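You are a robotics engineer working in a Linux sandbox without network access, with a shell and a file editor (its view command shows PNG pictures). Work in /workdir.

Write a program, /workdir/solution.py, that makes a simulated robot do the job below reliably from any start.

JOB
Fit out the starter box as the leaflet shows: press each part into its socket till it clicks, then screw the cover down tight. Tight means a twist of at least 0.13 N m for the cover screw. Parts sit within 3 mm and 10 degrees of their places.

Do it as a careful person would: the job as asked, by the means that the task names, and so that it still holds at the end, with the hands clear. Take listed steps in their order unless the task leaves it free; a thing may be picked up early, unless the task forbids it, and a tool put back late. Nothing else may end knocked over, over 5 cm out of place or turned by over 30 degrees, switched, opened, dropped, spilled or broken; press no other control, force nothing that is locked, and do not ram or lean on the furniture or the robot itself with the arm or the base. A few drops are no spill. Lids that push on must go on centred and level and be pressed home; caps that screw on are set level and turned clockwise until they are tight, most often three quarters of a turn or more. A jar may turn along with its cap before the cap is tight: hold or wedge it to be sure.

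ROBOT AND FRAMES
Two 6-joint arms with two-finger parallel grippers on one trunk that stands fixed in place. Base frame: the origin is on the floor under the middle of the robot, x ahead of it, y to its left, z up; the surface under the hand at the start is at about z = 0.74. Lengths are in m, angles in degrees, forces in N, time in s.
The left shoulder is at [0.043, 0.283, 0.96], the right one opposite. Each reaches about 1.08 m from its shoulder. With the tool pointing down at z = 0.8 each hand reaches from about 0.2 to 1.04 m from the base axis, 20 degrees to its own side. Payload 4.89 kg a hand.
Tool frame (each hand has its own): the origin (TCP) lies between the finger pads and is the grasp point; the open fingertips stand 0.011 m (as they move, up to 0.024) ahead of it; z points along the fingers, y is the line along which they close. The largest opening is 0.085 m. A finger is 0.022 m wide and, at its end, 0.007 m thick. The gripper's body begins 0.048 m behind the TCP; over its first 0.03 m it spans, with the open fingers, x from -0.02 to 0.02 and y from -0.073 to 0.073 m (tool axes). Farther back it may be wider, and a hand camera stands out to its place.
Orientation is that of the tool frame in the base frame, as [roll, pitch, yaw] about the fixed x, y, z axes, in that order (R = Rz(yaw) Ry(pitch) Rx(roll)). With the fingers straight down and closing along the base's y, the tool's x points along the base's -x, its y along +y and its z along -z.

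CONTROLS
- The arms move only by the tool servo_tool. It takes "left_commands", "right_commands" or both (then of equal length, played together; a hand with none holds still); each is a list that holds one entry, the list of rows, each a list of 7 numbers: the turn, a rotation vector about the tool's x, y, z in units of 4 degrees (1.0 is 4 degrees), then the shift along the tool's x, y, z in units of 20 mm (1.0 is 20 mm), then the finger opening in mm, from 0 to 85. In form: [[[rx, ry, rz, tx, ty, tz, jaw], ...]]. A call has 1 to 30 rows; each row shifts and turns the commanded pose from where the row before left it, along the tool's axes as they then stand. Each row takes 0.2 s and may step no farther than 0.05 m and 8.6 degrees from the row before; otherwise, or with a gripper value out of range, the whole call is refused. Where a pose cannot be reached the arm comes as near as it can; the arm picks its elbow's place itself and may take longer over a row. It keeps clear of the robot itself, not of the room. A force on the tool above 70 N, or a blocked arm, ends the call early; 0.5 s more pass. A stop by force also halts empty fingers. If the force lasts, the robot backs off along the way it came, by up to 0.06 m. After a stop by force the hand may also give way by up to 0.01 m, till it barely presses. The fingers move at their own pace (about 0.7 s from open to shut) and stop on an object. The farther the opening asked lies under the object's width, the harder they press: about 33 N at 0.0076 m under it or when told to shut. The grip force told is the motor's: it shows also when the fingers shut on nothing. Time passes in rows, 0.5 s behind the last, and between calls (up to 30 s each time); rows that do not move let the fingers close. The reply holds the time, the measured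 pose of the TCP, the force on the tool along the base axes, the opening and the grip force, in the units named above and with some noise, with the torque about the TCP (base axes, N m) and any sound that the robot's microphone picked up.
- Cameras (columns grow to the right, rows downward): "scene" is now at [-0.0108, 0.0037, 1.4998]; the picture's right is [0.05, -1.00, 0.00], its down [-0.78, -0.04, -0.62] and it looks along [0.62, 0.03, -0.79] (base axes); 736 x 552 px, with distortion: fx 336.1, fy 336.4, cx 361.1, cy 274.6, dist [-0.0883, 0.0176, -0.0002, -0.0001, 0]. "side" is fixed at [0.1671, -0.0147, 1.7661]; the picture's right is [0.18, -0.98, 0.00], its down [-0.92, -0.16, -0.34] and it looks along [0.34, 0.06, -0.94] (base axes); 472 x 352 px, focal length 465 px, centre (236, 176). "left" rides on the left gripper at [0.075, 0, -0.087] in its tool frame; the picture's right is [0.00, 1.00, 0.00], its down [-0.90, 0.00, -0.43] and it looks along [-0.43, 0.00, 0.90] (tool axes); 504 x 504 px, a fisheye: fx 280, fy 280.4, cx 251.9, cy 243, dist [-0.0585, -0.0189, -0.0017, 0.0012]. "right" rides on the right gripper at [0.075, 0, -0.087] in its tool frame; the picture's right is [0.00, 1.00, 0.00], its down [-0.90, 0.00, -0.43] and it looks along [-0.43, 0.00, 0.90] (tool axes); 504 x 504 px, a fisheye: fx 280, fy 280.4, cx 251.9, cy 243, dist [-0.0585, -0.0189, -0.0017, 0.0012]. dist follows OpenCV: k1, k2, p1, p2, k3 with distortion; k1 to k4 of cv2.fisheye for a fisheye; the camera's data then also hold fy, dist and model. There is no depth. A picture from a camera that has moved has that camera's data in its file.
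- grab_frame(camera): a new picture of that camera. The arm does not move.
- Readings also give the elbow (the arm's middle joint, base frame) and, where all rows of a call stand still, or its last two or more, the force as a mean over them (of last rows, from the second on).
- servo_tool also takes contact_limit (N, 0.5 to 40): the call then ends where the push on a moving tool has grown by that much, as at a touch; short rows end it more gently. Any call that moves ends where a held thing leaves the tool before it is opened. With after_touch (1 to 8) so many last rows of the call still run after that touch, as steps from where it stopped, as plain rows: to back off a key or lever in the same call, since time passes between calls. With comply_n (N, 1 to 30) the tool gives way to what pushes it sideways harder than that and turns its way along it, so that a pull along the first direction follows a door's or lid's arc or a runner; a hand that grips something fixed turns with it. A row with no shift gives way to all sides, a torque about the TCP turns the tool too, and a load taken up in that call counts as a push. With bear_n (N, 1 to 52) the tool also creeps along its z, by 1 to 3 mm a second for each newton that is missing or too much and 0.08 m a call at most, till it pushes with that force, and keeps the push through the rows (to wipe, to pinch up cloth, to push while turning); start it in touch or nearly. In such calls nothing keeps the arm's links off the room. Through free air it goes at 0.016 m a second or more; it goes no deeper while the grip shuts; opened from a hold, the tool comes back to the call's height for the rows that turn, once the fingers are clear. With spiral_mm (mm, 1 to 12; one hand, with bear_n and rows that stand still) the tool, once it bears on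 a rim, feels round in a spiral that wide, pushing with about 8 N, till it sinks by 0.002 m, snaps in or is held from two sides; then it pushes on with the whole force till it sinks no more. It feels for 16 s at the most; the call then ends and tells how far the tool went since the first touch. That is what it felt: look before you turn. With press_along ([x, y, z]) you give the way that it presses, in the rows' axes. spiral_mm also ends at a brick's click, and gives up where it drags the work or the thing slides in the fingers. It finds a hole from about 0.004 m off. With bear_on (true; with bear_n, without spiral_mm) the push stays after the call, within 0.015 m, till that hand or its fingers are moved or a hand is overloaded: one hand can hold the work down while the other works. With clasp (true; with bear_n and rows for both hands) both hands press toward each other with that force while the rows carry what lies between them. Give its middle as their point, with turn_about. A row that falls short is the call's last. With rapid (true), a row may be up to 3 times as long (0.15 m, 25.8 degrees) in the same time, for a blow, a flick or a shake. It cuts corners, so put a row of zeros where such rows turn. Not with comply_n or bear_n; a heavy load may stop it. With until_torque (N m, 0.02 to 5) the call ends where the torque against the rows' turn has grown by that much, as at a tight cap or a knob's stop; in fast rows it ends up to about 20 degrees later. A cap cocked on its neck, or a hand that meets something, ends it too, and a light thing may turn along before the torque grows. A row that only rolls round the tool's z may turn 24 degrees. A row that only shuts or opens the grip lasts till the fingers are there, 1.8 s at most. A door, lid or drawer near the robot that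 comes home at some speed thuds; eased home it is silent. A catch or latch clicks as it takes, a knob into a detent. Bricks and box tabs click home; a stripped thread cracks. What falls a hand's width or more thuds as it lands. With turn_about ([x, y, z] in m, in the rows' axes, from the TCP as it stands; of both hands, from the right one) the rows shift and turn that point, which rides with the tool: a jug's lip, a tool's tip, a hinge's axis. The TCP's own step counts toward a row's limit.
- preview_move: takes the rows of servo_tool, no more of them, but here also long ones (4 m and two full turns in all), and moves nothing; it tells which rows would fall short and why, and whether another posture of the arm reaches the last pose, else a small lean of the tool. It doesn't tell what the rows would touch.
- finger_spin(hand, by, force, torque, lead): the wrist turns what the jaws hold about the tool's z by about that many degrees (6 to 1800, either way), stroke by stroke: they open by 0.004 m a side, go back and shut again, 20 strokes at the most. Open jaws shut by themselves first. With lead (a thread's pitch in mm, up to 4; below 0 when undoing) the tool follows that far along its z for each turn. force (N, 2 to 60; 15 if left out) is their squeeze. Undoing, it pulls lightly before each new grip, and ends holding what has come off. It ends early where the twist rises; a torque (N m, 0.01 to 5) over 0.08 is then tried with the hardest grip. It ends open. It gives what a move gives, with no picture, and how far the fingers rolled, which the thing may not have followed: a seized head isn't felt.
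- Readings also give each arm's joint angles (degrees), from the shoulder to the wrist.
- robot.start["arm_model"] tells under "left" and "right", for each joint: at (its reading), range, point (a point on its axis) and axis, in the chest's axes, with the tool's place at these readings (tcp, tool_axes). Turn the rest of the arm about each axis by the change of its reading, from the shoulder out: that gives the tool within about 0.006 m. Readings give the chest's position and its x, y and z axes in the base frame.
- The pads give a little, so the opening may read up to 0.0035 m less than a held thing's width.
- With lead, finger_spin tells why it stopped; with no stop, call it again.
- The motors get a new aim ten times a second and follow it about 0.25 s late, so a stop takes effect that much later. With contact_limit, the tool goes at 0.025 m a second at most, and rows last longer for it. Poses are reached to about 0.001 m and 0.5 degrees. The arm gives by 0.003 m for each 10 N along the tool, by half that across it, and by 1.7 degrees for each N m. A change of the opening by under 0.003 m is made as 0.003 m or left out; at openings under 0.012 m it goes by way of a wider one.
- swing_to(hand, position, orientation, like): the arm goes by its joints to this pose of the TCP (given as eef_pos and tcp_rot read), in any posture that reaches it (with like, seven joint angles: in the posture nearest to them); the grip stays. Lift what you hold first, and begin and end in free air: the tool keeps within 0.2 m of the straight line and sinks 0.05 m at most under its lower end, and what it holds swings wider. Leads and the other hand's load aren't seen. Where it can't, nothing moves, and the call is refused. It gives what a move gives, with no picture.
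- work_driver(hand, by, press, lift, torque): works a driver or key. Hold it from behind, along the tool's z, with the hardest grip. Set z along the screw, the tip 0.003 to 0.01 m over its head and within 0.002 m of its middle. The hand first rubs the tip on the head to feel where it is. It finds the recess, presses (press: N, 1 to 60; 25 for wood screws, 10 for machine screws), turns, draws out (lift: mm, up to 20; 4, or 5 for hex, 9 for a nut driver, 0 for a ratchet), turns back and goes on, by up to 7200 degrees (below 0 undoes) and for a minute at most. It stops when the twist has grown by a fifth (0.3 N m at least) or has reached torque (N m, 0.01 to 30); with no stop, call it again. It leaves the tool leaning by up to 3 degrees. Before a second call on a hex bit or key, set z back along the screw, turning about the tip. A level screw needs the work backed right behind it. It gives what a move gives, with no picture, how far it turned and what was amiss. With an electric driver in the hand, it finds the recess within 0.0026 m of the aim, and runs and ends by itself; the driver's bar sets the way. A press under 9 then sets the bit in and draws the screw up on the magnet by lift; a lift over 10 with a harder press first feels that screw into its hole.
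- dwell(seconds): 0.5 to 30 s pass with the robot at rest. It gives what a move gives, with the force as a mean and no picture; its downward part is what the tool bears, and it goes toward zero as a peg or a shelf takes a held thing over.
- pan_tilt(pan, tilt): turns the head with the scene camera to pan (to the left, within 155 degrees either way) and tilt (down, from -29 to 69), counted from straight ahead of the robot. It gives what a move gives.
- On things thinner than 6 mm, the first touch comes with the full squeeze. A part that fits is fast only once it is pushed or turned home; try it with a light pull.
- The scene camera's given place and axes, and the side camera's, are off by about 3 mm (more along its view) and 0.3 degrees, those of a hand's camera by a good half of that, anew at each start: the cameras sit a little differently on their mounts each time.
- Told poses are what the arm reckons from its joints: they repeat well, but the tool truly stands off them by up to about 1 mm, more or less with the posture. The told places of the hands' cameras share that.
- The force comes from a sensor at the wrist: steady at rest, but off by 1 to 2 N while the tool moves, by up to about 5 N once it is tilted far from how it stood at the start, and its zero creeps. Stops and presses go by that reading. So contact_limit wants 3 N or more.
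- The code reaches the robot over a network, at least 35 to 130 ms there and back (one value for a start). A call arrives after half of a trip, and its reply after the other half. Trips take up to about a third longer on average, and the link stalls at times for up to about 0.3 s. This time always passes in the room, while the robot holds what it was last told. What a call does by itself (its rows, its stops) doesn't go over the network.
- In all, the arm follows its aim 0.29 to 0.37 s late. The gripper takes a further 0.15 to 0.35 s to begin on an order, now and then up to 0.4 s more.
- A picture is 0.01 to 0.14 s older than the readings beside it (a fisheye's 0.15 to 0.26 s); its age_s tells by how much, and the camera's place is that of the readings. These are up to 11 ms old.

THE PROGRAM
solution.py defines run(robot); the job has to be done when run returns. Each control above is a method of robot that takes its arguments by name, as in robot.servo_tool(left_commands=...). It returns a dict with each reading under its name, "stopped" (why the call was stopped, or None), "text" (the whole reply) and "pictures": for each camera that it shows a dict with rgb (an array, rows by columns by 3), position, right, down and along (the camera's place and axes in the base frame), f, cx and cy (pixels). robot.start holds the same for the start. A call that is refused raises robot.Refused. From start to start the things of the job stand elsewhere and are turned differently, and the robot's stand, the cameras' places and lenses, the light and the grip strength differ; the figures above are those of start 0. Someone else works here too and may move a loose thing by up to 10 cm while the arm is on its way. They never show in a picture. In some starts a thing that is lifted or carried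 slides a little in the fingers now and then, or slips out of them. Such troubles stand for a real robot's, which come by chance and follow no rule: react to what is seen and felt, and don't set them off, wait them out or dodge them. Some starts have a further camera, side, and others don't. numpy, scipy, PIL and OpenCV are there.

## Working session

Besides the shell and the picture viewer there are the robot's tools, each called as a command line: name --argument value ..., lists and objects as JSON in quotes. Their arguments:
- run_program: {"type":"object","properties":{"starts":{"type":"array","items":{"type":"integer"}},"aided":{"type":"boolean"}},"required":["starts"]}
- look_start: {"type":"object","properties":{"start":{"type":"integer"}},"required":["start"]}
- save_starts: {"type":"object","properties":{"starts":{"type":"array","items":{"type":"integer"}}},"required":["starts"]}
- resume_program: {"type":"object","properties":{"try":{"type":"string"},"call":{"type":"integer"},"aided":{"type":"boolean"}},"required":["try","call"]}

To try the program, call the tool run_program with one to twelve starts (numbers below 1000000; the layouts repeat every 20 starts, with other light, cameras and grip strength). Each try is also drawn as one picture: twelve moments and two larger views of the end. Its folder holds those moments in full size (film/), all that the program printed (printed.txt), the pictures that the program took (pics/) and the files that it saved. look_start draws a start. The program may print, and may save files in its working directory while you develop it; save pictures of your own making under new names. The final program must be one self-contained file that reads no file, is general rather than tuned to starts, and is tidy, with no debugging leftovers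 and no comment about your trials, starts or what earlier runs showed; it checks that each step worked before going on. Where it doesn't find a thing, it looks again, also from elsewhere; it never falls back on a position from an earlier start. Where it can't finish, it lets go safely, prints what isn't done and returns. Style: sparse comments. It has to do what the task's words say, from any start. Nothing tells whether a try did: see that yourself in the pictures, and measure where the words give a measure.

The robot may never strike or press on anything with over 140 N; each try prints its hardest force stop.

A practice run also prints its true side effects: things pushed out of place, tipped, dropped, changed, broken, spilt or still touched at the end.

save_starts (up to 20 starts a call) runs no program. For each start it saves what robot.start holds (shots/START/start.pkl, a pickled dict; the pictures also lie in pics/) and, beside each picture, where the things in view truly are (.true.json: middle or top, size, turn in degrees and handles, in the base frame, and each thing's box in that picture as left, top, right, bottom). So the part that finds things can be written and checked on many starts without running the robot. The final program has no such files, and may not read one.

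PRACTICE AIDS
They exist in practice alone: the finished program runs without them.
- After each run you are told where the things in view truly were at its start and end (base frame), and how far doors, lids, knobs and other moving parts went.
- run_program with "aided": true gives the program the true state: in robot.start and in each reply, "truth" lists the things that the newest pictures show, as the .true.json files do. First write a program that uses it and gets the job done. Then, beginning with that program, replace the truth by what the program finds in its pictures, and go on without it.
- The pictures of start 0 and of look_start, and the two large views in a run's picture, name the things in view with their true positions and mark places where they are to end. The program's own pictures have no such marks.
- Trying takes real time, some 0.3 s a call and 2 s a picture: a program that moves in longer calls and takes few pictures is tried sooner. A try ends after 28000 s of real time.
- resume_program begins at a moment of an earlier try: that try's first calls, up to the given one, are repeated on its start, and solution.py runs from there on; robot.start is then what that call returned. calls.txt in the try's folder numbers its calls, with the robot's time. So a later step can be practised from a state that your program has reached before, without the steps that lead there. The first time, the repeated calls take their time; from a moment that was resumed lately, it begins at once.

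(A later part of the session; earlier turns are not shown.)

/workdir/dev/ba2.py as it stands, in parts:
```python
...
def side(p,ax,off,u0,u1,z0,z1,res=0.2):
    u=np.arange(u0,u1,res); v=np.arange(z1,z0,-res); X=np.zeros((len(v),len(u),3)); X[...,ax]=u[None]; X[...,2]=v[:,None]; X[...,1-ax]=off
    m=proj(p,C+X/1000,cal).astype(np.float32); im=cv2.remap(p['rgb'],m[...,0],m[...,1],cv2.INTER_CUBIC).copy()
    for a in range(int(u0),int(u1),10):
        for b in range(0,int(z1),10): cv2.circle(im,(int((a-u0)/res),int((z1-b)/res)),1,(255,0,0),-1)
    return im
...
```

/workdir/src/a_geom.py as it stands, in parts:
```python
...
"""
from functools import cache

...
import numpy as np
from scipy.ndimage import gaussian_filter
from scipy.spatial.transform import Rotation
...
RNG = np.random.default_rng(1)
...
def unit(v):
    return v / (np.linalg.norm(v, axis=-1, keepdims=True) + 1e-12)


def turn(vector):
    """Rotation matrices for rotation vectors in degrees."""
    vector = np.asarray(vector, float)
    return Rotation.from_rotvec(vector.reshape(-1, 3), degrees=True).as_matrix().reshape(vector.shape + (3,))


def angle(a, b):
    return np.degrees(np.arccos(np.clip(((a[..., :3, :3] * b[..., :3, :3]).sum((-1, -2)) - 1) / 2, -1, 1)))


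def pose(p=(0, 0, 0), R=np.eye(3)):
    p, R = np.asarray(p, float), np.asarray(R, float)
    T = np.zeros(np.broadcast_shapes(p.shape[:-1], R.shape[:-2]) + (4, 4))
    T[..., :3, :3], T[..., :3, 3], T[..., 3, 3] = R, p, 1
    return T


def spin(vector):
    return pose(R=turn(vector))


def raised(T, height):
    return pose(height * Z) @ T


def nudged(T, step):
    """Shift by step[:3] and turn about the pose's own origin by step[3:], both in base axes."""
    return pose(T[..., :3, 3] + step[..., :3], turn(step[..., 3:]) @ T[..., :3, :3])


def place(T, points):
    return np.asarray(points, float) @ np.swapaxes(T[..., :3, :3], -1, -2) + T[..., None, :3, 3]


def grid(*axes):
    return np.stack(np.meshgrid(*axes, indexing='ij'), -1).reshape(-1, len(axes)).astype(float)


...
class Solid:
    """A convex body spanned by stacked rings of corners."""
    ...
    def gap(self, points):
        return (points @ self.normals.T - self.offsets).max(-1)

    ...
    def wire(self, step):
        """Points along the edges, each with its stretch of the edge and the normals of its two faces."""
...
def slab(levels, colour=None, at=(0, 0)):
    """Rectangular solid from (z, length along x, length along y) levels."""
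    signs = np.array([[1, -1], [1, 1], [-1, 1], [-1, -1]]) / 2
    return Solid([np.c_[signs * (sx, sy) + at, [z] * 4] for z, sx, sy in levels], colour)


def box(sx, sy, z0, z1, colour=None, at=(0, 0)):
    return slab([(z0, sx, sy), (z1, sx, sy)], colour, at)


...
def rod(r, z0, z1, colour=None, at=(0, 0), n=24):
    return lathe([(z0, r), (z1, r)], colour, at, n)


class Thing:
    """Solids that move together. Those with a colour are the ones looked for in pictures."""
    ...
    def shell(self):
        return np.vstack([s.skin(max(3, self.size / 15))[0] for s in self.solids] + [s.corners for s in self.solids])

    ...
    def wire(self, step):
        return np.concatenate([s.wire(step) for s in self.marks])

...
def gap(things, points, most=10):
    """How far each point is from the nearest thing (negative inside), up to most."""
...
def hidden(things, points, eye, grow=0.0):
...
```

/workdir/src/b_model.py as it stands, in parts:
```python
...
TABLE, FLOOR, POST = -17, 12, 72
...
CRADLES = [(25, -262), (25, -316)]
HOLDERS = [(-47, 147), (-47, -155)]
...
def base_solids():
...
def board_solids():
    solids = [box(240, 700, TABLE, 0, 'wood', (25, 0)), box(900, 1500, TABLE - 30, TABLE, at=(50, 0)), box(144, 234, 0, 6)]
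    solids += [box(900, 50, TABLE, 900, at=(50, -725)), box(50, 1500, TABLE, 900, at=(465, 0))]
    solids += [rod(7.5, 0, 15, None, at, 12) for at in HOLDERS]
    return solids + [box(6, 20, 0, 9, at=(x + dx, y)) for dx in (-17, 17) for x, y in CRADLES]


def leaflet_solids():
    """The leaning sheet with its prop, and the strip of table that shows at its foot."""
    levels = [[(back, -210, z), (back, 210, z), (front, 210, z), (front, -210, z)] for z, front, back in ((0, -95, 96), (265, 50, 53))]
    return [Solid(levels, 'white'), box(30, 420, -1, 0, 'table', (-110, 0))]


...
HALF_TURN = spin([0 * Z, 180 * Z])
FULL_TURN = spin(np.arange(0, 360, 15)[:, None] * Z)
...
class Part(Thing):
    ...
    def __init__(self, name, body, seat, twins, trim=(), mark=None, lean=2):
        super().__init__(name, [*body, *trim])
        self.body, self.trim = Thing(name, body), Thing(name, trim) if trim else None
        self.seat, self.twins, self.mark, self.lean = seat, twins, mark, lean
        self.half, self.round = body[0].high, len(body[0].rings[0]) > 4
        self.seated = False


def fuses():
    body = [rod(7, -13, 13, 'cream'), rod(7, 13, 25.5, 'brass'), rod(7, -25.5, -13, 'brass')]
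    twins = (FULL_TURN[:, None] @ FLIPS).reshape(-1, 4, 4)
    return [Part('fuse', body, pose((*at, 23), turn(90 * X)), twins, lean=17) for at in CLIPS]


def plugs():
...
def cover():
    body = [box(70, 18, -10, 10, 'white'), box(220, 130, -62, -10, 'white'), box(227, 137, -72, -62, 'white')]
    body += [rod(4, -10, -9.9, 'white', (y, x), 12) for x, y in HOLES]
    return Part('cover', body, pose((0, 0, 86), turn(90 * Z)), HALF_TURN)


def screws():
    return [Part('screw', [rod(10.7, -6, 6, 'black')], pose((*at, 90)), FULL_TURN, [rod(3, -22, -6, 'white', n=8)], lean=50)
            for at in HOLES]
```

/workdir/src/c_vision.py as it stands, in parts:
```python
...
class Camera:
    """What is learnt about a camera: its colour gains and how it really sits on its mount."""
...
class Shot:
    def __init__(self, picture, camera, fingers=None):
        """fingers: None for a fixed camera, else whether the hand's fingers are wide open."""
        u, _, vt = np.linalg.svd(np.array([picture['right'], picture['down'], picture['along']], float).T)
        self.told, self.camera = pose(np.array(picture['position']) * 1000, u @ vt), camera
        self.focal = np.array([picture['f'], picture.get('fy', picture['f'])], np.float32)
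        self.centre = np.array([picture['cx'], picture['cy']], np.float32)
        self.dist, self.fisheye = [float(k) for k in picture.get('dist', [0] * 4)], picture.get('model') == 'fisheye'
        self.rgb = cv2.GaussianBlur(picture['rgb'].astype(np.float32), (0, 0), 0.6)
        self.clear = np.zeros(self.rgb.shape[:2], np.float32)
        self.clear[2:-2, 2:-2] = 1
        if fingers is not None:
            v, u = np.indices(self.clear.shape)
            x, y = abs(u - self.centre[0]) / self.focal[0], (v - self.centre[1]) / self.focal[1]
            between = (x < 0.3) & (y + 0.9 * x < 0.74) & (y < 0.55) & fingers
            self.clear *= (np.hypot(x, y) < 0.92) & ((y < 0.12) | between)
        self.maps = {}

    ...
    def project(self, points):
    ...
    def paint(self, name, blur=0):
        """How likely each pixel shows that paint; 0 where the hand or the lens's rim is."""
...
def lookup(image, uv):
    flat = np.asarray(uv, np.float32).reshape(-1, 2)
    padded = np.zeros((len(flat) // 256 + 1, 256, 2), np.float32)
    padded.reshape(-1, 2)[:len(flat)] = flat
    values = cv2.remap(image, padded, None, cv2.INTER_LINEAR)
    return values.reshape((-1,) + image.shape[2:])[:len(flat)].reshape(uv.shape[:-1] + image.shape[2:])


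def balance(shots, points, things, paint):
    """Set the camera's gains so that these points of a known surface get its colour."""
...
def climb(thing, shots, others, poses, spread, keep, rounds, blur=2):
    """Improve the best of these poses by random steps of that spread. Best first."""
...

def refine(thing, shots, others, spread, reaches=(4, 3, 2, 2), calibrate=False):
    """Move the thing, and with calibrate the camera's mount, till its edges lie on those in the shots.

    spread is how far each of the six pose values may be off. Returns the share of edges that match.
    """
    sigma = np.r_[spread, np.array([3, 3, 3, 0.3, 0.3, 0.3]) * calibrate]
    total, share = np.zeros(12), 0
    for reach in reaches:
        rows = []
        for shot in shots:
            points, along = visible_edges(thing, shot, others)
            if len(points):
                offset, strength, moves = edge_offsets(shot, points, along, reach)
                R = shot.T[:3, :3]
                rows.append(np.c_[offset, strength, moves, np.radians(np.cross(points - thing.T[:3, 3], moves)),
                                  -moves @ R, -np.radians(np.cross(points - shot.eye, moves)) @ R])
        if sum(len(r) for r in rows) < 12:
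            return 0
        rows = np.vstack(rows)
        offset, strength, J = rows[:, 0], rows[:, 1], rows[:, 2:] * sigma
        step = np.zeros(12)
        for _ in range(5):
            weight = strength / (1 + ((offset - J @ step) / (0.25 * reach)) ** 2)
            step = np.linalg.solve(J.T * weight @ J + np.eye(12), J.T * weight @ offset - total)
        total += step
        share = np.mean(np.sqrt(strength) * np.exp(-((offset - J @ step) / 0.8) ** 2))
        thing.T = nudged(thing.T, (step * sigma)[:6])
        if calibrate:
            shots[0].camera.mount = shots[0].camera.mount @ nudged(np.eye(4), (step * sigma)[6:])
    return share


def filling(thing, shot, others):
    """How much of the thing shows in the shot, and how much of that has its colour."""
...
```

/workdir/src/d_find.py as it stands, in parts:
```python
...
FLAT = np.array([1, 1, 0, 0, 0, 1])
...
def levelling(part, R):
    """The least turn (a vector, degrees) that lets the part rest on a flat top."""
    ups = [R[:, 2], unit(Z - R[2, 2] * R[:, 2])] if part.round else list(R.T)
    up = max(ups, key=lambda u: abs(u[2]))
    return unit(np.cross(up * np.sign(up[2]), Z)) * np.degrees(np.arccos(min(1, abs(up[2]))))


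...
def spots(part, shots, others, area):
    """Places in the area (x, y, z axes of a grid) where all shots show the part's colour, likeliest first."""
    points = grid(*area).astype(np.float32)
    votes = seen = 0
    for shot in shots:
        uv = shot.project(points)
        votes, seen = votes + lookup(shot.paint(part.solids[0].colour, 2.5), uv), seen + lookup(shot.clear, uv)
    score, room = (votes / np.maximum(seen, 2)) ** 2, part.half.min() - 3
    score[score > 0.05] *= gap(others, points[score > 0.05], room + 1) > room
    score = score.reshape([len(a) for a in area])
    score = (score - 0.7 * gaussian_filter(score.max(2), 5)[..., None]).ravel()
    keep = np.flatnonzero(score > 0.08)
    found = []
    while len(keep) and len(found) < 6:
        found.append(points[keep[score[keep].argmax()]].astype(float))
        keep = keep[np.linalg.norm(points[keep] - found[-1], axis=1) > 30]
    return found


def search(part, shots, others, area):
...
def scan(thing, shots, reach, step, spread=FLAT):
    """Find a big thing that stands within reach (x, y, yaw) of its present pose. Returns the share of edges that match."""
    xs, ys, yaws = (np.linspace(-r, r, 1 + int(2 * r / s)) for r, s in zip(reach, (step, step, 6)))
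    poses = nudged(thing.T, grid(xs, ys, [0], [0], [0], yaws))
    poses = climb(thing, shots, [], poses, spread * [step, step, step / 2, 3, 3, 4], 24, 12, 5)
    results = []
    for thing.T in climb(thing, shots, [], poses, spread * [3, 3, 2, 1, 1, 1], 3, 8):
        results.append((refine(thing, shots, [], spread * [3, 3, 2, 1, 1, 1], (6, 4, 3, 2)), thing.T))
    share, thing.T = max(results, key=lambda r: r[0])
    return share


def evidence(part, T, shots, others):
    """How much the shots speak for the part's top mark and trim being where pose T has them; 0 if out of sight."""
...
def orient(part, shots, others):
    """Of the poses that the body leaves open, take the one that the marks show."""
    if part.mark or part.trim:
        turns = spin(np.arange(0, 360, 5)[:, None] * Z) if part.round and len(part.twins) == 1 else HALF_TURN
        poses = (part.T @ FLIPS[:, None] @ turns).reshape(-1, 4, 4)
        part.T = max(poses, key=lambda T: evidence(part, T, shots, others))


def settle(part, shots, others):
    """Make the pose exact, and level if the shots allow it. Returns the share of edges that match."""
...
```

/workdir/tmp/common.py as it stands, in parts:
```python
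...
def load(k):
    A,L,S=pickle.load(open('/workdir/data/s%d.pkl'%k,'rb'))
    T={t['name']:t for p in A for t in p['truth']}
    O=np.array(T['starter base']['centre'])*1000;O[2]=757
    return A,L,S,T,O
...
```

```bash
cd /workdir && python - <<'E'
s=open('src/c_vision.py').read()
s=s.replace('''def refine(thing, shots, others, spread, reaches=(4, 3, 2, 2), calibrate=False):''','''def refine(thing, shots, others, spread, reaches=(4, 3, 2, 2), calibrate=False, axes=np.eye(3)):''')
s=s.replace('''    spread is how far each of the six pose values may be off. Returns''','''    spread is how far the pose may be off along and about the axes. Returns''')
s=s.replace("    sigma = np.r_[spread, np.array([3, 3, 3, 0.3, 0.3, 0.3]) * calibrate]\n","    sigma = block_diag(axes, axes, np.eye(6)) * np.r_[spread, np.array([3, 3, 3, 0.3, 0.3, 0.3]) * calibrate]\n")
s=s.replace("rows[:, 2:] * sigma","rows[:, 2:] @ sigma").replace("(step * sigma)","(sigma @ step)")
s=s.replace("def __init__(self, picture, camera, fingers=None):\n        \"\"\"fingers: None for a fixed camera, else whether the hand's fingers are wide open.\"\"\"","def __init__(self, picture, camera, fingers=None):\n        \"\"\"fingers: whether the hand's fingers are wide open, to mask them; None for no mask.\"\"\"")
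open('src/c_vision.py','w').write(s)
s=open('src/a_geom.py').read()
s=s.replace("from scipy.ndimage","from scipy.linalg import block_diag, inv\nfrom scipy.ndimage").replace("from functools import cache","from collections import namedtuple\nfrom functools import cache")
open('src/a_geom.py','w').write(s)
s=open('src/d_find.py').read()
s=s.replace("while len(keep) and len(found) < 6:","while len(keep) and len(found) < 16:")
s=s.replace("for thing.T in climb(thing, shots, [], poses, spread * [3, 3, 2, 1, 1, 1], 3, 8):","for thing.T in climb(thing, shots, [], poses, spread * [4, 4, 2, 1, 1, 1], 8, 8):")
s+='''

def heaps(shots, known, area, top):
    """Whatever else hides the table, such as a towel, as upright prisms over the area (x, y, z axes of a grid)."""
    points, bare, seen = grid(*area), 0, 0
    for shot in shots:
        uv, sees = shot.project(points), shot.sees(points, known)
        bare, seen = bare + sees * lookup(shot.paint('table', 1) + shot.paint('wood', 1), uv), seen + sees
    covered = np.uint8((seen >= 2) & (bare < 0.25 * seen) & (gap(known, points, 6) > 5)).reshape(len(area[0]), -1)
    covered = cv2.morphologyEx(cv2.morphologyEx(covered, cv2.MORPH_CLOSE, np.ones((3, 3))), cv2.MORPH_OPEN, np.ones((5, 5)))
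    found = []
    for contour in cv2.findContours(covered, cv2.RETR_EXTERNAL, cv2.CHAIN_APPROX_SIMPLE)[0]:
        if cv2.contourArea(contour) > 120:
            j, i = cv2.approxPolyDP(cv2.convexHull(contour, clockwise=True), 0.7, True)[:, 0].T
            outline = np.c_[area[0][i], area[1][j]]
            rings = [np.c_[outline - outline.mean(0), [z] * len(i)] for z in (0, top)]
            found.append(Thing('cloth', [Solid(rings, None)], pose((*outline.mean(0), area[2][0] - 8))))
    return found
'''
open('src/d_find.py','w').write(s)
E
cat > src/e_hand.py <<'E'


# ---------------------------------------------------------------- hands

DOWN = np.diag([-1.0, 1, -1])
LENS = np.array([75, 0, -87])
WIDE = 85


class Setback(Exception):
    """A step did not go as it was meant to."""


def tool(heading, tilt=0):
    """Fingers down with the camera looking towards the heading, then tilted about the closing line."""
    return turn(heading * Z) @ DOWN @ turn(tilt * Y)


def tip(width):
    """How far the fingertips stand ahead of the TCP."""
    return np.sqrt(55 ** 2 - (width / 2 - 6.6) ** 2) - 30.7


@cache
def gripper(width, spare=0):
    """The hand's solids, the fingers' first, when it is open by spare on each side of that width."""
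    end, inner = tip(width), width / 2 + spare

    def finger(*levels):
        return Solid([[(x, inner, end - back), (x, inner + thick, end - back), (-x, inner + thick, end - back), (-x, inner, end - back)]
                      for back, x, thick in levels], None)

    pieces = [finger((6, 11, 7), (0, 11, 7)), finger((20, 11, 15), (6, 11, 13.5)), finger((48, 14, 31), (20, 11, 15))]
    return [piece.at(T) for piece in pieces for T in HALF_TURN] + [
        box(40, 2 * inner + 26, -48, end - 38), slab([(-95, 40, 128 + inner / 2), (-48, 40, 128 + inner / 2), (end - 48, 28, 2 * inner + 62)]),
        rod(40, -240, -95, n=12), box(36, 36, -120, -85, at=(83, 0)), box(30, 44, -124, -87, at=(-42, 0))]


@cache
def feelers(width, spare, rough):
    """Points on the hand, and the margin that each should keep."""
    rows = []
    for k, solid in enumerate(gripper(width, spare)):
        step, margin = (3.5, 0) if k < 4 else (6, 1) if k < 7 else (12, 5) if k != 8 else (20, 8)
        points = solid.corners if rough else np.vstack([solid.corners, solid.skin(step)[0], solid.wire(step * 0.8)[:, 0]])
        rows.append(np.c_[points, [margin] * len(points)])
    rows = np.vstack(rows)
    return rows[:, :3], rows[:, 3]


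class Hand:
    def __init__(self, robot, side):
        self.robot, self.side, self.sign = robot, side, 1 if side == 'right' else -1
        self.root = 1000 * (np.array(robot.start['arm_model'][side]['point'][0]) + robot.start['chest position'])
        self.home = pose((360, -440 * self.sign, self.root[2] + 90), DOWN)
        self.camera, self.jaw, self.held, self.hold = Camera(), WIDE, None, None
        self.read(robot.start)

    def read(self, reply):
        R = Rotation.from_euler('xyz', reply[self.side + '_tcp_rot'], degrees=True).as_matrix()
        self.T = pose(1000 * np.array(reply[self.side + '_eef_pos']), R)
        self.width, self.force = 1000 * reply[self.side + '_gripper_width'], np.array(reply[self.side + '_wrist_force'])
        self.stopped, self.heard = reply.get('stopped'), str(reply.get('heard') or '')
        if self.held:
            self.held.T = self.T @ inv(self.hold)

    def wrist(self, p, z):
        """The wrist's middle, the normal of the arm's plane and the direction of the wrist's link."""
        middle = p - 242 * z
        x, y = np.moveaxis(middle - self.root, -1, 0)[:2]
        heading = np.arctan2(y, x) - self.sign * np.arcsin(127 / np.maximum(np.hypot(x, y), 127))
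        across = np.stack([-np.sin(heading), np.cos(heading), 0 * heading], -1)
        return middle, across, unit(np.cross(z, across))

    def twist(self, T):
        link = self.wrist(T[..., :3, 3], T[..., :3, 2])[2]
        return np.arctan2((link * T[..., :3, 1]).sum(-1), -(link * T[..., :3, 0]).sum(-1))

    def ease(self, T):
        """Positive where the arm reaches the pose, up to 1 where it does so easily."""
        middle, across, link = self.wrist(T[..., :3, 3], T[..., :3, 2])
        stretch = np.linalg.norm(middle - 100 * link - 127 * self.sign * across - self.root, axis=-1)
        return np.minimum(np.min([(790 - stretch) / 50, (stretch - 190) / 50, (168 - np.degrees(abs(self.twist(T)))) / 25,
                                  (-T[..., 2, 2] - 0.45) * 20], 0), 1)

    def room(self, T, things, width, spare=0, rough=False, most=6):
        """The least clearance of hand and wrist at these poses."""
        points, margin = feelers(width, spare, rough)
        middle, across, link = self.wrist(T[..., :3, 3], T[..., :3, 2])
        joints = np.stack([middle, middle - 100 * link, middle - 100 * link - 127 * self.sign * across], -2)
        return np.minimum((gap(things, place(T, points), most + 8) - margin).min(-1), gap(things, joints, most + 70).min(-1) - 70).clip(None, most)

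    def path(self, a, b, step=45, degrees=8):
        """Poses from a to b that start and stop gently and never wind the wrist through its limit."""
        n, first, last = 1, self.twist(a), self.twist(b)
        while True:
            u = (1 - np.cos(np.linspace(0, np.pi, n + 1)))[:, None] / 2
            p, z = a[:3, 3] + u * (b - a)[:3, 3], unit(a[:3, 2] + u * (b - a)[:3, 2])
            link, twist = self.wrist(p, z)[2], first + u * (last - first)
            x = -link * np.cos(twist) - np.cross(z, link) * np.sin(twist)
            poses = pose(p, np.stack([x, np.cross(z, x), z], -1))
            excess = max(np.linalg.norm(np.diff(p, axis=0), axis=1).max() / step, angle(poses[1:], poses[:-1]).max() / degrees)
            if excess <= 1:
                return list(poses[1:])
            n = max(n + 1, int(n * min(excess, 4)))

    def run(self, poses, **options):
        last = self.T
        for i in range(0, len(poses), 30):
            rows = []
            for T in poses[i:i + 30]:
                step, last = inv(last) @ T, T
                rows.append(np.r_[Rotation.from_matrix(step[:3, :3]).as_rotvec(degrees=True) / 4, step[:3, 3] / 20, self.jaw].tolist())
            self.read(self.robot.servo_tool(**{self.side + '_commands': [rows]}, **options))
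            if self.held and self.width < self.held.gripped - 5:
                self.held.last, self.held.T, self.held = self.held.T, None, None
                raise Setback('it slipped out of the fingers')
            if self.stopped:
                if not options:
                    raise Setback(self.stopped)
                break

    def go(self, *stops, exact=False):
        poses, last = [], self.T
        for T in stops:
            poses += self.path(last, T, *((30, 6) if self.held else ()))
            last = T
        self.run(poses + [last] * 2)
        for _ in range(3):
            off = np.linalg.norm((self.T - last)[:3, 3]) + angle(self.T, last)
            if off < (0.5 if exact else 4):
                return
            self.run(self.path(self.T, last) + [last] * 2)
        if off > 4:
            raise Setback('the arm fell short')

    def lower(self, T, limit=4):
        """Go gently to the pose or to a touch. Returns how far short of it the hand stopped."""
        start = self.T
        count = int(np.linalg.norm((T - start)[:3, 3]) / 2.5) + 1
        self.run([pose(start[:3, 3] + u * (T - start)[:3, 3], T[:3, :3]) for u in np.linspace(0, 1, count + 1)[1:]], contact_limit=limit)
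        return (self.T - T)[2, 3]

    def bear(self, force, **options):
        """Push straight down with that force."""
        self.run([self.T] * 6, bear_n=force, press_along=(-self.T[2, :3]).tolist(), **options)

    def set_jaw(self, opening):
        if opening != self.jaw:
            self.jaw = opening
            self.run([self.T])

    def picture(self):
        return self.robot.grab_frame(camera=self.side)['pictures'][self.side]

    def shot(self):
        return Shot(self.picture(), self.camera, self.jaw == WIDE)
E
cat > src/f_plan.py <<'E'


# ---------------------------------------------------------------- planning a grip

# hold: the tool's pose in the part's frame. goal: the part's pose when it is put down.
Move = namedtuple('Move', 'hold width goal merit')
FINGERTIPS = grid(np.arange(-15, 16, 3), [0], np.arange(-24, 24.1, 1.5))
LEAST_ROOM = 0.8


def pinches(part):
    """The tool's axes in the part's frame for each way to pinch it from above, the width there and the patch that is touched."""
    grip, up = part.solids[0], part.T[2, :3]
    closings = [Z, -Z, X, -X, Y, -Y]
    if part.round:
        closings[2:] = FULL_TURN[:, :3, :3] @ (unit(np.cross(Z, up)) if abs(up[2]) < 0.99 else Y)
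    skin, normals = grip.skin(1.5)
    for y in closings:
        half = (grip.corners @ y).max()
        if abs(y @ up) < 0.6 and half < 28:
            z, touched = X if y[2] else -Z, skin @ y > half - 0.45
            for R in turn(np.arange(0, 360, 7.5)[:, None] * y) @ np.c_[np.cross(y, z), y, z]:
                if R[:, 2] @ up < -0.45:
                    yield R, round(2 * half), skin[touched], np.linalg.norm(normals[touched], axis=1)


def lift_line(pick):
    """The way out of a grip: as nearly straight up as the closing line allows."""
    return unit(Z - pick[2, 1] * pick[:3, 1])


def plan(hand, part, others, goals):
    """The best move, or None. goals(R) gives the places for the part, and their merits, if the tool's axes in its frame are R."""
    options = []
    for R, width, patch, area in pinches(part):
        places, merits = goals(R)
        if not len(places):
            continue
        offset = (patch @ R)[None] - FINGERTIPS[:, None]
        between = (abs(offset[..., 0]) < 10) & (offset[..., 2] < -1) & (offset[..., 2] > -36)
        size = np.sqrt(between @ area)
        holds = pose((FINGERTIPS - tip(width) * Z) @ R.T, R)[size > 6]
        merit = 0.25 * np.minimum(size, 18)[size > 6] - 0.04 * abs(FINGERTIPS[size > 6, 0])
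        picks = part.T @ holds
        room, ease = hand.room(picks, others + [part], width, 5, True), hand.ease(picks)
        room = np.maximum(room, hand.room(picks, others + [part], width, 2.5, True))
        keep = np.flatnonzero((room > LEAST_ROOM) & (ease > 0))
        if len(keep):
            puts = places[:, None] @ holds[keep]
            both = np.minimum(room[keep], hand.room(puts, others, width, 2, True))
            easy = np.minimum(ease[keep], hand.ease(puts))
            rest = merits[:, None] + merit[keep] + easy - 1.5 * (picks[0, 2, 2] + puts[..., 2, 2]) - 3 * abs(picks[0, 2, 1])
            rest += RNG.normal(0, 0.1, (len(places), 1))
            for k, i in zip(*np.nonzero((both > LEAST_ROOM) & (easy > 0))):
                options.append((rest[k, i] + min(both[k, i], 4), rest[k, i], holds[keep[i]], width, places[k]))
    best = None
    for bound, rest, hold, width, goal in sorted(options, key=lambda o: -o[0])[:2500]:
        if best and bound <= best.merit + 0.05:
            break
        least = max(LEAST_ROOM, best.merit - rest if best else 0)
        room = min(hand.room(raised(goal @ hold, 0), others, width, 2), 4)
        if room > least:
            room = min(room, pick_room(hand, part, others, part.T @ hold, width, 2.5))
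        if room > least:
            best = Move(hold, width, goal, rest + room)
    return best


def pick_room(hand, part, others, pick, width, spare):
    poses = pose(np.array([[0], [8], [20]]) * lift_line(pick)) @ pick
    if hand.room(pick, [part], width, spare) < 1.8:
        return 0
    return hand.room(poses, others, width, spare).min()


def widest(room):
    """How far to open each finger, given the room that an opening leaves."""
    least = room(2.5)
    return max(spare for spare in (2.5, 4, 6, 8) if room(spare) >= min(least, 0.6 * spare) - 0.3)
E
cat > src/g_job.py <<'E'


# ---------------------------------------------------------------- the job

SPARE_SPOTS = [(-175, y) for y in (-120, -30, -210, 60, -300, 150)]
SEARCH_SPOTS = [(25, -60), (25, -330), (-170, -60), (-170, -330), (25, 245), (-170, 245)]
FOUND = 0.36


class Job:
    def __init__(self, robot):
        self.robot = robot
        self.hands = self.left, self.right = Hand(robot, 'left'), Hand(robot, 'right')
        self.board, self.base = Thing('board', board_solids()), Thing('base', base_solids())
        self.leaflet, self.trunk = Thing('leaflet', leaflet_solids()), Thing('trunk', [box(400, 500, 0, 1300)], np.eye(4))
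        self.fuses, self.plugs, self.cover, self.screws = fuses(), plugs(), cover(), screws()
        self.parts, self.cloth = [*self.fuses, *self.plugs, self.cover, *self.screws], []

    def things(self, *without):
        everything = (self.board, self.base, self.leaflet, self.trunk, *self.cloth, *self.parts)
        return [t for t in everything if t.T is not None and t not in without]

    def local(self, T):
        return (inv(self.board.T) @ T)[:3, 3]

    # moving about

    def travel(self, hand, T, exact=False):
        """Go to the pose by the lowest way that is clear."""
        things, start = self.things(hand.held), hand.T
        width = hand.held.gripped if hand.held else round(hand.jaw)
        for height in (None, *(max(start[2, 3], T[2, 3]) + np.arange(0, 200, 20))):
            a, b = (start, T) if height is None else (raised(U, height - U[2, 3]) for U in (start, T))
            poses = np.array([a, *hand.path(a, b, 25, 12)])
            room = hand.room(poses, things, width, most=12).min()
            if hand.held:
                room = min(room, gap(things, place(poses @ inv(hand.hold), hand.held.shell()), 12).min())
            if room >= 10:
                break
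        hand.go(*([T] if height is None else [a, b, T]), exact=exact)

    def turn_to(self, hand):
        """Park the other hand, so that this one has the bench to itself."""
        for other in self.hands:
            if other is not hand and np.linalg.norm((other.T - other.home)[:3, 3]) > 20:
                self.travel(other, other.home)
        return hand

    def nearer(self, point):
        """The hand for work at that point: the right one where it reaches with ease."""
        far = np.linalg.norm((point - self.right.root)[:2]) > 800 or (point - self.board.T[:3, 3])[1] > 80
        return self.left if far and point[1] > 0 else self.right

    # looking

    def look(self, hand, choices):
        """A list with the shot from the first of these poses that can be taken up; empty if there is none."""
        for T in choices:
            if hand.ease(T) > 0 and hand.room(T, self.things(), WIDE, most=12) >= 10:
                hand.set_jaw(WIDE)
                self.travel(hand, T)
                return [hand.shot()]
        return []

    def look_from(self, hand, stations):
        """Shots with the camera at these places over the board: x, y, z, heading, tilt."""
        shots = []
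        for *at, heading, tilt in stations:
            poses = [self.board.T @ pose(at - R @ LENS + (-back, 0, back / 2), R)
                     for back in (0, 40, 80) for R in [tool(heading, tilt)]]
            shots += self.look(hand, poses)
        return shots

    def overview(self, hand, x, y):
        return self.look_from(hand, [(x, y + 100, 250, -90, 0), (x + 65, y, 250, 0, 0), (x - 135, y, 250, 0, 0), (x, y - 100, 250, 90, 0)])

    def base_views(self, hand):
        return self.look_from(hand, [(0, -30, 190, 90, 0), (-110, 0, 170, 0, -20), (0, 0, 190, 0, 25), (0, 40, 190, -90, 0)])

    def close_ups(self, hand, part):
        """Shots from four sides, two of them facing the ends of a part that lies."""
        target, others = part.T[:3, 3], self.things(part)
        axis = part.T[:3, 2] if abs(part.T[2, 2]) < 0.8 else part.T[:3, 0] + part.T[:3, 1]
        points = place(part.T, part.solids[0].corners * 0.8)

        def choices(heading):
            for tilt, distance in ((-20, 165), (-20, 200), (-5, 170), (-5, 210), (10, 200), (10, 250)):
                for aside in (0, 25, -25):
                    R = tool(heading + aside, tilt)
                    eye = target - distance * R @ turn(-31 * Y) @ Z
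                    if hidden(others, points, eye).mean() < 0.6:
                        yield pose(eye - R @ LENS, R)

        headings = np.degrees(np.arctan2(axis[1], axis[0])) + np.arange(0, 360, 90)
        twists = np.array([hand.twist(pose(target, tool(h))) for h in headings])
        order = np.argsort(twists if hand.twist(hand.T) < 0 else -twists)
        return [shot for k in order for shot in self.look(hand, choices(headings[k]))]

    def area(self, x0, x1, y0, y1, heights, step=6):
        x, y, z = self.board.T[:3, 3]
        return x + np.arange(x0, x1, step), y + np.arange(y0, y1, step), z + np.array(heights)

    def find_board(self):
        for hand in self.hands:
            hand.go(hand.home)
        level = self.right.root[2] - 220
        for aim in (None, (0, 55), (20, 50), (-20, 50)):
            if aim:
                self.robot.pan_tilt(pan=aim[0], tilt=aim[1])
            shots = [Shot(self.robot.grab_frame(camera='scene')['pictures']['scene'], Camera())]
            balance(shots, grid(np.arange(260, 380, 10), np.arange(-200, 200, 20), [level]), [], 'table')
            self.board.T = pose((600, 50, level - TABLE))
            if scan(self.board, shots, (160, 260, 18), 20) > 0.3 and filling(self.board, shots[0], [])[1] > 0.4:
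                self.leaflet.T = self.board.T @ pose((290, 0, TABLE))
                scan(self.leaflet, shots, (45, 135, 12), 15)
                return
        raise Setback('the board was not found')

    def find_base(self, hand):
        """Find the base from several sides, which also shows how the hand's camera sits."""
        for _ in range(3):
            shots = self.base_views(hand)
            wood = place(self.board.T, np.vstack([grid(np.arange(85, 130, 8), np.arange(-150, 150, 10), [0]),
                                                  grid(np.arange(-30, 80, 8), [-160, -140, 140, 160], [0])]))
            balance(shots, wood, self.things(), 'wood')
            self.base.T, hand.camera.mount = self.board.T, np.eye(4)
            scan(self.base, shots, (35, 35, 6), 7, np.array([1, 1, 1, 0, 0, 1]))
            if refine(self.base, shots, [], [5, 5, 3, 0, 0, 2], (6, 5, 4, 3, 2, 2, 2), calibrate=True) > 0.45:
                self.board.T = self.base.T
                return shots
        raise Setback('the base was not found')

    def survey(self):
        self.find_board()
        near = self.find_base(self.left)
        self.cover.last = self.board.T @ pose((25, 245, 70))
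        shots = self.overview(self.left, 25, 245)
        self.identify(self.cover, shots)
        near = self.find_base(self.turn_to(self.right))
        shots = self.overview(self.right, 25, -60) + self.overview(self.right, 25, -330)
        self.leaflet.T = raised(self.leaflet.T, self.board.T[2, 3] + TABLE - self.leaflet.T[2, 3])
        scan(self.leaflet, near + shots, (30, 30, 6), 10)
        for part, at in zip(self.fuses, CRADLES):
            part.T = self.board.T @ pose((*at, 11), turn(90 * Y))
        for part, at in zip(self.screws, HOLDERS):
            part.T = self.board.T @ pose((*at, 23))
        for part in sorted(self.plugs, key=lambda p: p.solids[0].colour in ('white', 'black', 'grey')):
            part.last = self.board.T @ pose((25, -250, 0))
            if search(part, shots, self.things(part), self.area(-260, 260, -480, 300, range(-9, 30, 9))) < 0.3:
                part.T = None
        self.cloth = heaps(shots, self.things(), self.area(-300, 320, -680, -300, [TABLE + 8], 5), 45)

    def identify(self, part, shots, wide=False):
        """Work out the part's pose from shots of where it was last, or with wide of anywhere near. Returns whether it is there."""
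        others = self.things(part)
        part.last = part.last if part.T is None else part.T
        if part is self.cover:
            part.T = part.last if not wide else pose((*part.last[:2, 3], self.board.T[2, 3] + 70), part.last[:3, :3])
            good = scan(part, shots, (110, 110, 36), 10) > 0.2 and settle(part, shots, others) > 0.3
        else:
            if wide:
                x, y, _ = self.local(part.last)
                quality = search(part, shots, others, self.area(x - 190, x + 190, y - 190, y + 190, range(-9, 100, 9)))
            else:
                quality = fit(part, shots, others, part.last[:3, 3])
            good = quality > (0.3 if wide else FOUND)
            if good:
                orient(part, shots, others)
                settle(part, shots, others)
        if not good:
            part.T = None
        return good

    def hunt(self, part):
        """Look for a part that is not where it was: round there first, then all over the bench."""
        for x, y in [self.local(part.last)[:2], *SEARCH_SPOTS]:
            part.last = self.board.T @ pose((x, y, 0))
            shots = self.overview(self.turn_to(self.nearer(part.last[:3, 3])), x, y)
            if len(shots) > 1 and self.identify(part, shots, wide=True):
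                return
        raise Setback('it was not found')

    def locate(self, part):
        """Get the part's exact pose, and check that its neighbours are still in their places. Returns the hand for it."""
        for _ in range(4):
            if part.T is None:
                self.hunt(part)
            hand = self.turn_to(self.nearer(part.T[:3, 3]))
            shots = self.close_ups(hand, part)
            if self.identify(part, shots) and np.linalg.norm((part.T - part.last)[:3, 3]) < 25:
                return hand
        raise Setback('it could not be made out')

    # handling

    def seats(self, part):
        poses = self.base.T @ part.seat @ part.twins

        def goals(R):
            upright = -poses[:, 2, :3] @ R[:, 2] > np.cos(np.radians(part.lean))
            return poses[upright], np.zeros(upright.sum())

        return goals

    def rests(self, part):
        """Places on the free table: upright if that can be done, else lying."""
        loose = self.things(part, self.board, self.trunk)
        spots = place(self.board.T, [(x, y, TABLE) for x, y in SPARE_SPOTS])
        spot = spots[np.argmax(gap(loose, spots + 10 * Z, 70) - 0.01 * np.arange(len(spots)))]
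        corners = np.vstack([s.corners for s in part.solids])

        def goals(R):
            y, poses, merits = R[:, 1], [], []
            sides = [np.cross(y, Z), np.cross(Z, y)] if not y[2] else [part.T[2, :3]] if part.round else [X, -X, Y, -Y]
            for up, merit in [(Z, 8)] * (not y[2] and part not in self.screws) + [(unit(u - (u @ y) * y), 0) for u in sides]:
                if R[:, 2] @ up < -0.45:
                    for closing, liking in ((X, 0.3), (-X, 0.3), (Y, 0), (-Y, 0)):
                        turned = np.c_[np.cross(closing, Z), closing, Z] @ np.c_[np.cross(y, up), y, up].T
                        poses.append(pose(spot - (corners @ up).min() * Z, turned))
                        merits.append(merit + liking)
            return np.array(poses), np.array(merits)

        return goals

    def choose(self, hand, part, goals):
        return plan(hand, part, self.things(part), goals) or (
            plan(hand, part, self.things(part, *self.cloth), goals) if gap(self.cloth, part.T[None, :3, 3], 60) < 60 else None)

    def pick_up(self, hand, part, move):
        others, pick = self.things(part), part.T @ move.hold
        line = lift_line(pick)
        hovers = [pose(height * line) @ pick for height in (45, 60, 80, 110, 140)]
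        for shot in self.look(hand, hovers):
            self.check_unmoved(part, shot, others)
        spare = widest(lambda s: pick_room(hand, part, self.things(part, *self.cloth), pick, move.width, s))
        hand.set_jaw(move.width + 2 * spare)
        self.travel(hand, hovers[0]) if np.linalg.norm((hand.T - hovers[0])[:2, 3]) > 60 else None
        hand.go(pose(35 * line) @ pick, exact=True)
        if hand.lower(pick, 6) > 2.5:
            raise Setback('something is in the way of the fingers')
        if hand.stopped:
            hand.go(raised(hand.T, 1))
        hand.set_jaw(0)
        if abs(hand.width - move.width + 1) > 3:
            raise Setback('the grip missed')
        hand.held, part.gripped = part, move.width
        hand.hold = move.hold @ pose((inv(pick) @ hand.T)[:3, 3] * (1, 0, 1))
        hand.go(pose(12 * line) @ hand.T, raised(pose(12 * line) @ hand.T, 25))

    def check_unmoved(self, part, shot, others):
        expected = part.T
        if filling(part, shot, others)[0] > 0.4:
            share = refine(part, [shot], others, FLAT * 3, (5, 4, 3, 2))
            off, part.T = np.linalg.norm((part.T - expected)[:3, 3]), expected
            if off > 3 or share < 0.15 or filling(part, shot, others)[1] < 0.3:
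                raise Setback('it has been moved')

    def let_go(self, hand):
        part = hand.held
        others = self.things(part)
        spare = widest(lambda s: hand.room(hand.T, others, part.gripped, s))
        hand.held = None
        hand.set_jaw(part.gripped + 2 * spare)
        hand.go(pose(45 * lift_line(hand.T)) @ hand.T)

    def set_down(self, hand, goal):
        put = goal @ hand.hold
        self.travel(hand, raised(put, 30))
        hand.go(raised(put, 8))
        hand.lower(raised(put, -8), 3)
        self.let_go(hand)

    def follow_base(self, shots, hand):
        """The base has some play in its frame: fit it anew, and what is seated in it goes along."""
        before = self.base.T
        if refine(self.base, shots, self.things(self.base, self.board), [1.5, 1.5, 0, 0, 0, 0.7], (4, 3, 2, 2)) < 0.3:
            self.base.T = before
        for part in self.parts:
            if part.seated:
                part.T = self.base.T @ inv(before) @ part.T

    def bring_in(self, hand, part, goal):
        """Lower the held part into its place till it touches. Returns the tool's pose for the part being home."""
        seat = inv(self.base.T) @ goal
        heights = np.arange(0, 120, 2.0)
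        clear = gap(self.things(part), place(raised(goal, heights[:, None]), part.shell())).min(1) > 4
        entry = heights[np.flatnonzero(~clear).max() + 1]
        if part is not self.cover:
            self.travel(hand, raised(goal @ hand.hold, entry + 65) @ pose(-45 * X))
            self.follow_base([hand.shot()], hand)
        put = self.base.T @ seat @ hand.hold
        self.travel(hand, raised(put, entry + 25))
        hand.go(raised(put, entry), exact=True)
        hand.lower(raised(put, -4))
        return put

    def press_home(self, hand, part):
        """Press on the part with the shut fingertips. Returns whether it is home."""
        home = self.base.T @ part.seat
        spot = home[:3, 3] + Z * (part.half[0] if part in self.fuses else part.half[2]) + (home[:3, 0] * 12 if part.name == 'breaker' else 0)
        poses = np.array([self.base.T @ spin(0 * Z) @ pose(R=tool(h)) for h in (90, -90)])
        poses[:, :3, 3] = spot + tip(0) * Z
        T = poses[np.argmax(hand.room(poses, self.things(part), 0) + hand.ease(poses))]
        self.travel(hand, raised(T, 40))
        hand.set_jaw(0)
        hand.go(raised(T, 14), exact=True)
        high = hand.lower(raised(T, -5))
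        if high < -3.5:
            raise Setback('it is not in its place')
        hand.bear(28)
        heard = hand.heard
        hand.go(raised(hand.T, 45))
        return 'snap' in heard and 'pop' not in heard

    def install(self, hand, part, goal):
        put = self.bring_in(hand, part, goal)
        high = (hand.T - put)[2, 3]
        if part in self.plugs:
            heard = hand.heard
            for force, options in ((25, {'spiral_mm': 3}), (36, {})):
                if 'snap' not in heard:
                    hand.bear(force, **options)
                    heard += hand.heard
            self.let_go(hand)
            part.seated = 'snap' in heard and 'pop' not in heard
            return
        if high > 2.5:
            hand.bear(10, spiral_mm=3)
        if part in self.screws:
            part.seated = self.tighten(hand, part)
            return
        self.let_go(hand)
        part.seated = part is self.cover or self.press_home(hand, part)

    def tighten(self, hand, screw):
        start, hand.held = hand.T, None
        for _ in range(6):
            hand.read(self.robot.finger_spin(hand=hand.side, by=1800, force=15, torque=0.18, lead=1.0))
            if hand.stopped:
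                break
        tight = 'twist' in (hand.stopped or '') and (start - hand.T)[2, 3] > 2.5
        hand.jaw = max(hand.width, 30)
        hand.go(raised(hand.T, 45))
        return tight

    def recover(self, hand):
        """Get the hand free and empty after a setback."""
        hand.go(raised(hand.T, 40))
        if hand.held:
            part = hand.held
            places, merits = self.rests(part)(hand.hold[:3, :3])
            self.set_down(hand, places[np.argmax(merits + 20 * np.minimum(hand.ease(places @ hand.hold), 0.2))])

    def fit_in(self, part):
        for _ in range(10):
            hand = None
            try:
                hand = self.locate(part)
                move = self.choose(hand, part, self.seats(part))
                if move:
                    self.pick_up(hand, part, move)
                    self.install(hand, part, move.goal)
                    if part.seated:
                        part.T = move.goal
                        return
                    continue
                move = self.choose(hand, part, self.rests(part))
                if not move:
                    raise Setback('there is no room to grip it')
                self.pick_up(hand, part, move)
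                self.set_down(hand, move.goal)
            except Setback as why:
                print(f'{part.name}: {why}')
                if hand:
                    self.recover(hand)
        raise Setback(f'the {part.name} could not be put in')

    def work(self):
        self.survey()
        for part in self.parts:
            self.fit_in(part)
        self.turn_to(None)


def run(robot):
    Job(robot).work()
E
cat > dev/wrap.py <<'E'


# ================================================================ DEV ONLY
import pickle, time, traceback
np.set_printoptions(linewidth=200, suppress=True, precision=1)
LOG = {'pics': [], 'truth': {}, 'job': None, 'events': []}
NAMES = {'fuse': 'cartridge fuse', 'breaker': 'overload breaker', 'capacitor': 'start capacitor', 'relay': 'start relay', 'cover': 'starter cover', 'screw': 'cover screw', 'base': 'starter base'}
_read, _picture = Hand.read, Hand.picture
def _note(reply):
    if reply.get('truth'): LOG['truth'] = reply['truth']
    LOG['t'] = reply.get('time', 0)
def read(self, reply):
    _read(self, reply); _note(reply)
    if self.stopped or self.heard:
        print('      t%.0f %s %s F%s w%.1f | %s | %s' % (LOG['t'], self.side[0], LOG['job'].local(self.T) if LOG['job'] and LOG['job'].board.T is not None else '', self.force, self.width, (self.stopped or '')[-48:], self.heard))
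def picture(self):
    o = self.robot.grab_frame(camera=self.side); _note(o); p = o['pictures'][self.side]
    LOG['pics'].append(dict(p, truth=o.get('truth'), tool=self.T, jaw=self.jaw, side=self.side, held=self.held and self.held.name, hold=self.hold)); return p
Hand.read, Hand.picture = read, picture
def against(part):
    if part.T is None: return 'none'
    s = '%s up%s' % (LOG['job'].local(part.T), np.round(part.T[2, :3], 1))
    c = np.vstack([x.corners for x in part.solids]); c = place(part.T, [(c.min(0) + c.max(0)) / 2])[0]
    ts = [t for t in LOG['truth'] if t['name'] == NAMES.get(part.name, part.name)]
    if ts:
        t = min(ts, key=lambda t: np.linalg.norm(np.array(t['centre']) * 1000 - c))
        s += ' err%s tilt %.0f/%s' % (c - np.array(t['centre']) * 1000, np.degrees(np.arccos(np.clip(part.T[2, 2], -1, 1))), t.get('tilt'))
    return s
def state():
    j = LOG['job']
    return dict(T={i: t.T for i, t in enumerate([j.board, j.base, j.leaflet] + j.parts)}, seated=[p.seated for p in j.parts], cloth=[(c.solids[0].rings, c.T) for c in j.cloth],
                cams=[(h.camera.mount, h.camera.gain) for h in j.hands], n=len(LOG['pics']), hands=[h.T for h in j.hands])
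def traced(name, show):
    old = getattr(Job, name)
    def new(self, *a, **k):
        LOG['job'] = self; t0 = time.process_time(); before = state()
        try:
            r = old(self, *a, **k)
        finally:
            LOG['events'].append((name, [self.parts.index(x) for x in a if isinstance(x, Part)], before, state()))
        print('  t%.0f #%d %s %s (%.0fs)' % (LOG.get('t', 0), len(LOG['pics']), name, show(self, r, *a), time.process_time() - t0)); return r
    setattr(Job, name, new)
def _tilt(T): return np.degrees(np.arccos(np.clip(-T[2, 2], -1, 1)))
_fit = fit
def fit(part, *a):
    LOG['q'] = q = _fit(part, *a); return q
traced('find_base', lambda j, r, h: '%s mount %s %s' % (j.base.T[:3, 3], h.camera.mount[:3, 3], [np.array(t['centre']) * 1000 for t in LOG['truth'] if t['name'] == 'starter base']))
traced('survey', lambda j, r: 'lost %s cloth %s' % ([p.name for p in j.parts if p.T is None], [j.local(c.T) for c in j.cloth]))
traced('identify', lambda j, r, p, shots, *a: '%s n%d %s q%.2f ev%.2f %s' % (p.name, len(shots), r, LOG.get('q', 0), evidence(p, p.T, shots, j.things(p)) if r else 0, against(p)))
traced('choose', lambda j, m, h, p, g: m and 'w%d merit %.1f tilt %.0f>%.0f up%s hold%s room %.1f %.1f' % (m.width, m.merit, _tilt(p.T @ m.hold), _tilt(m.goal @ m.hold), m.goal[2, :3], m.hold[:3, 3] + tip(m.width) * m.hold[:3, 2], pick_room(h, p, j.things(p), p.T @ m.hold, m.width, 2.5), h.room(m.goal @ m.hold, j.things(p), m.width, 2)))
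traced('pick_up', lambda j, r, h, p, m: 'w%.1f' % h.width)
traced('follow_base', lambda j, r, s, h: '%s | %s' % (j.local(j.base.T), against(h.held) if h.held else ''))
traced('bring_in', lambda j, r, h, p, g: 'off %s' % (h.T - r)[:3, 3])
traced('install', lambda j, r, h, p, g: 'SEATED' if p.seated else 'NOT SEATED')
_run = run
def run(robot):
    try:
        _run(robot)
    except Exception:
        print(traceback.format_exc()[-1500:])
    for p in LOG['pics']:
        p['rgb'] = cv2.imencode('.png', p['rgb'])[1]
    pickle.dump((LOG['pics'], LOG['events'], {k: v for k, v in robot.start.items() if k != 'pictures'}), open('log.pkl', 'wb'))
E
cat > build.sh <<'E'
cd /workdir; cat src/*.py > solution.py; [ "$1" = final ] || cat dev/wrap.py $1 >> solution.py; python -c "import ast;ast.parse(open('solution.py').read())"; wc -l solution.py
E
sed -i "s/        self.seated = False/        self.seated, self.last, self.gripped = False, None, 0/" src/b_model.py
bash build.sh
cat > tmp/t11.py <<'E'
import os; os.environ['MODS']='abcdefg'
exec(open('tmp/common.py').read())
cals=pickle.load(open('tmp/cals.pkl','rb')); G={**pickle.load(open('tmp/gt0.pkl','rb')),**pickle.load(open('tmp/gt10.pkl','rb'))}
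tl=lambda T:np.degrees(np.arccos(np.clip(-T[2,2],-1,1)))
for k in map(int,sys.argv[1:]):
    A,L,S,T,O=load(k); t0=time.time()
    class Rb: start=S
    j=Job(Rb); cam=j.right.camera; cam.mount,cam.gain,B=cals[k,0]; j.board.T=j.base.T=B
    lf=T['starter box leaflet']; j.leaflet.T=pose(np.r_[np.array(lf['centre'][:2])*1000,740],turn(Z*(lf['yaw']+90)))
    j.cover.T=B@pose((25,245,70))
    for part, at in zip(j.fuses, CRADLES): part.T = B @ pose((*at, 11), turn(90 * Y))
    for part, at in zip(j.screws, HOLDERS): part.T = B @ pose((*at, 23))
    for p in j.plugs:
        p.T=G[k,p.name]; lv=levelling(p,p.T[:3,:3])
        if np.linalg.norm(lv)<6: p.T=nudged(p.T,np.r_[0,0,0,lv])
    shots=[Shot(p,cam,True) for p in A[4:11]]
    j.cloth=heaps(shots, j.things(), j.area(-300, 320, -680, -300, [TABLE + 8], 5), 45)
    s='%2d cloth %s'%(k,[(j.local(c.T)[:2].round(),round(c.size),round(gap([c],c.T[None,:3,3]+20*Z,50)[0])) for c in j.cloth])
    for p in j.parts:
        h=j.nearer(p.T[:3,3]); t1=time.time()
        m=j.choose(h,p,j.seats(p)); kind='S'
        if not m: m=j.choose(h,p,j.rests(p)); kind='U' if m and m.goal[2,2]>.9 else 'L'
        s+=' | %s%s '%(p.name[:3],'(l)' if h is j.left else '')+('%s %.0f>%.0f r%.1f'%(kind,tl(p.T@m.hold),tl(m.goal@m.hold),min(pick_room(h,p,j.things(p),p.T@m.hold,m.width,2.5),h.room(m.goal@m.hold,j.things(p),m.width,2))) if m else 'NONE')+(' %.0fs'%(time.time()-t1) if time.time()-t1>3 else '')
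        p.T=B@p.seat; p.seated=True
    print(s,'%.0fs'%(time.time()-t0),flush=True)
E
OMP_NUM_THREADS=1 python tmp/t11.py 0 1
```

```text
1369 solution.py
 0 cloth [(array([  77., -512.]), 115, -20)] | fus S 0>15 r3.0 | fus S 0>15 r1.5 | gre U 30>60 r4.0 4s | yel U 30>60 r4.0 | red U 52>38 r4.0 4s | bre L 30>30 r6.0 5s | air L 15>13 r4.0 13s | cap L 0>0 r3.9 6s | rel U 60>30 r2.5 8s | sur L 0>0 r4.3 5s | cov(l) S 0>0 r6.0 | scr(l) S 0>0 r5.7 21s | scr S 0>0 r4.8 23s 96s
 1 cloth [(array([  84., -502.]), 126, -20)] | fus S 0>15 r3.0 | fus S 0>15 r1.5 | gre U 30>60 r3.0 4s | yel L 0>0 r4.0 3s | red U 30>60 r1.6 3s | bre U 30>60 r2.9 | air S 0>0 r2.4 | cap L 0>0 r6.0 11s | rel U 60>15 r3.9 9s | sur L 0>0 r4.1 6s | cov(l) S 0>0 r6.0 | scr(l) S 8>8 r5.1 20s | scr S 8>8 r4.0 23s 88s
```

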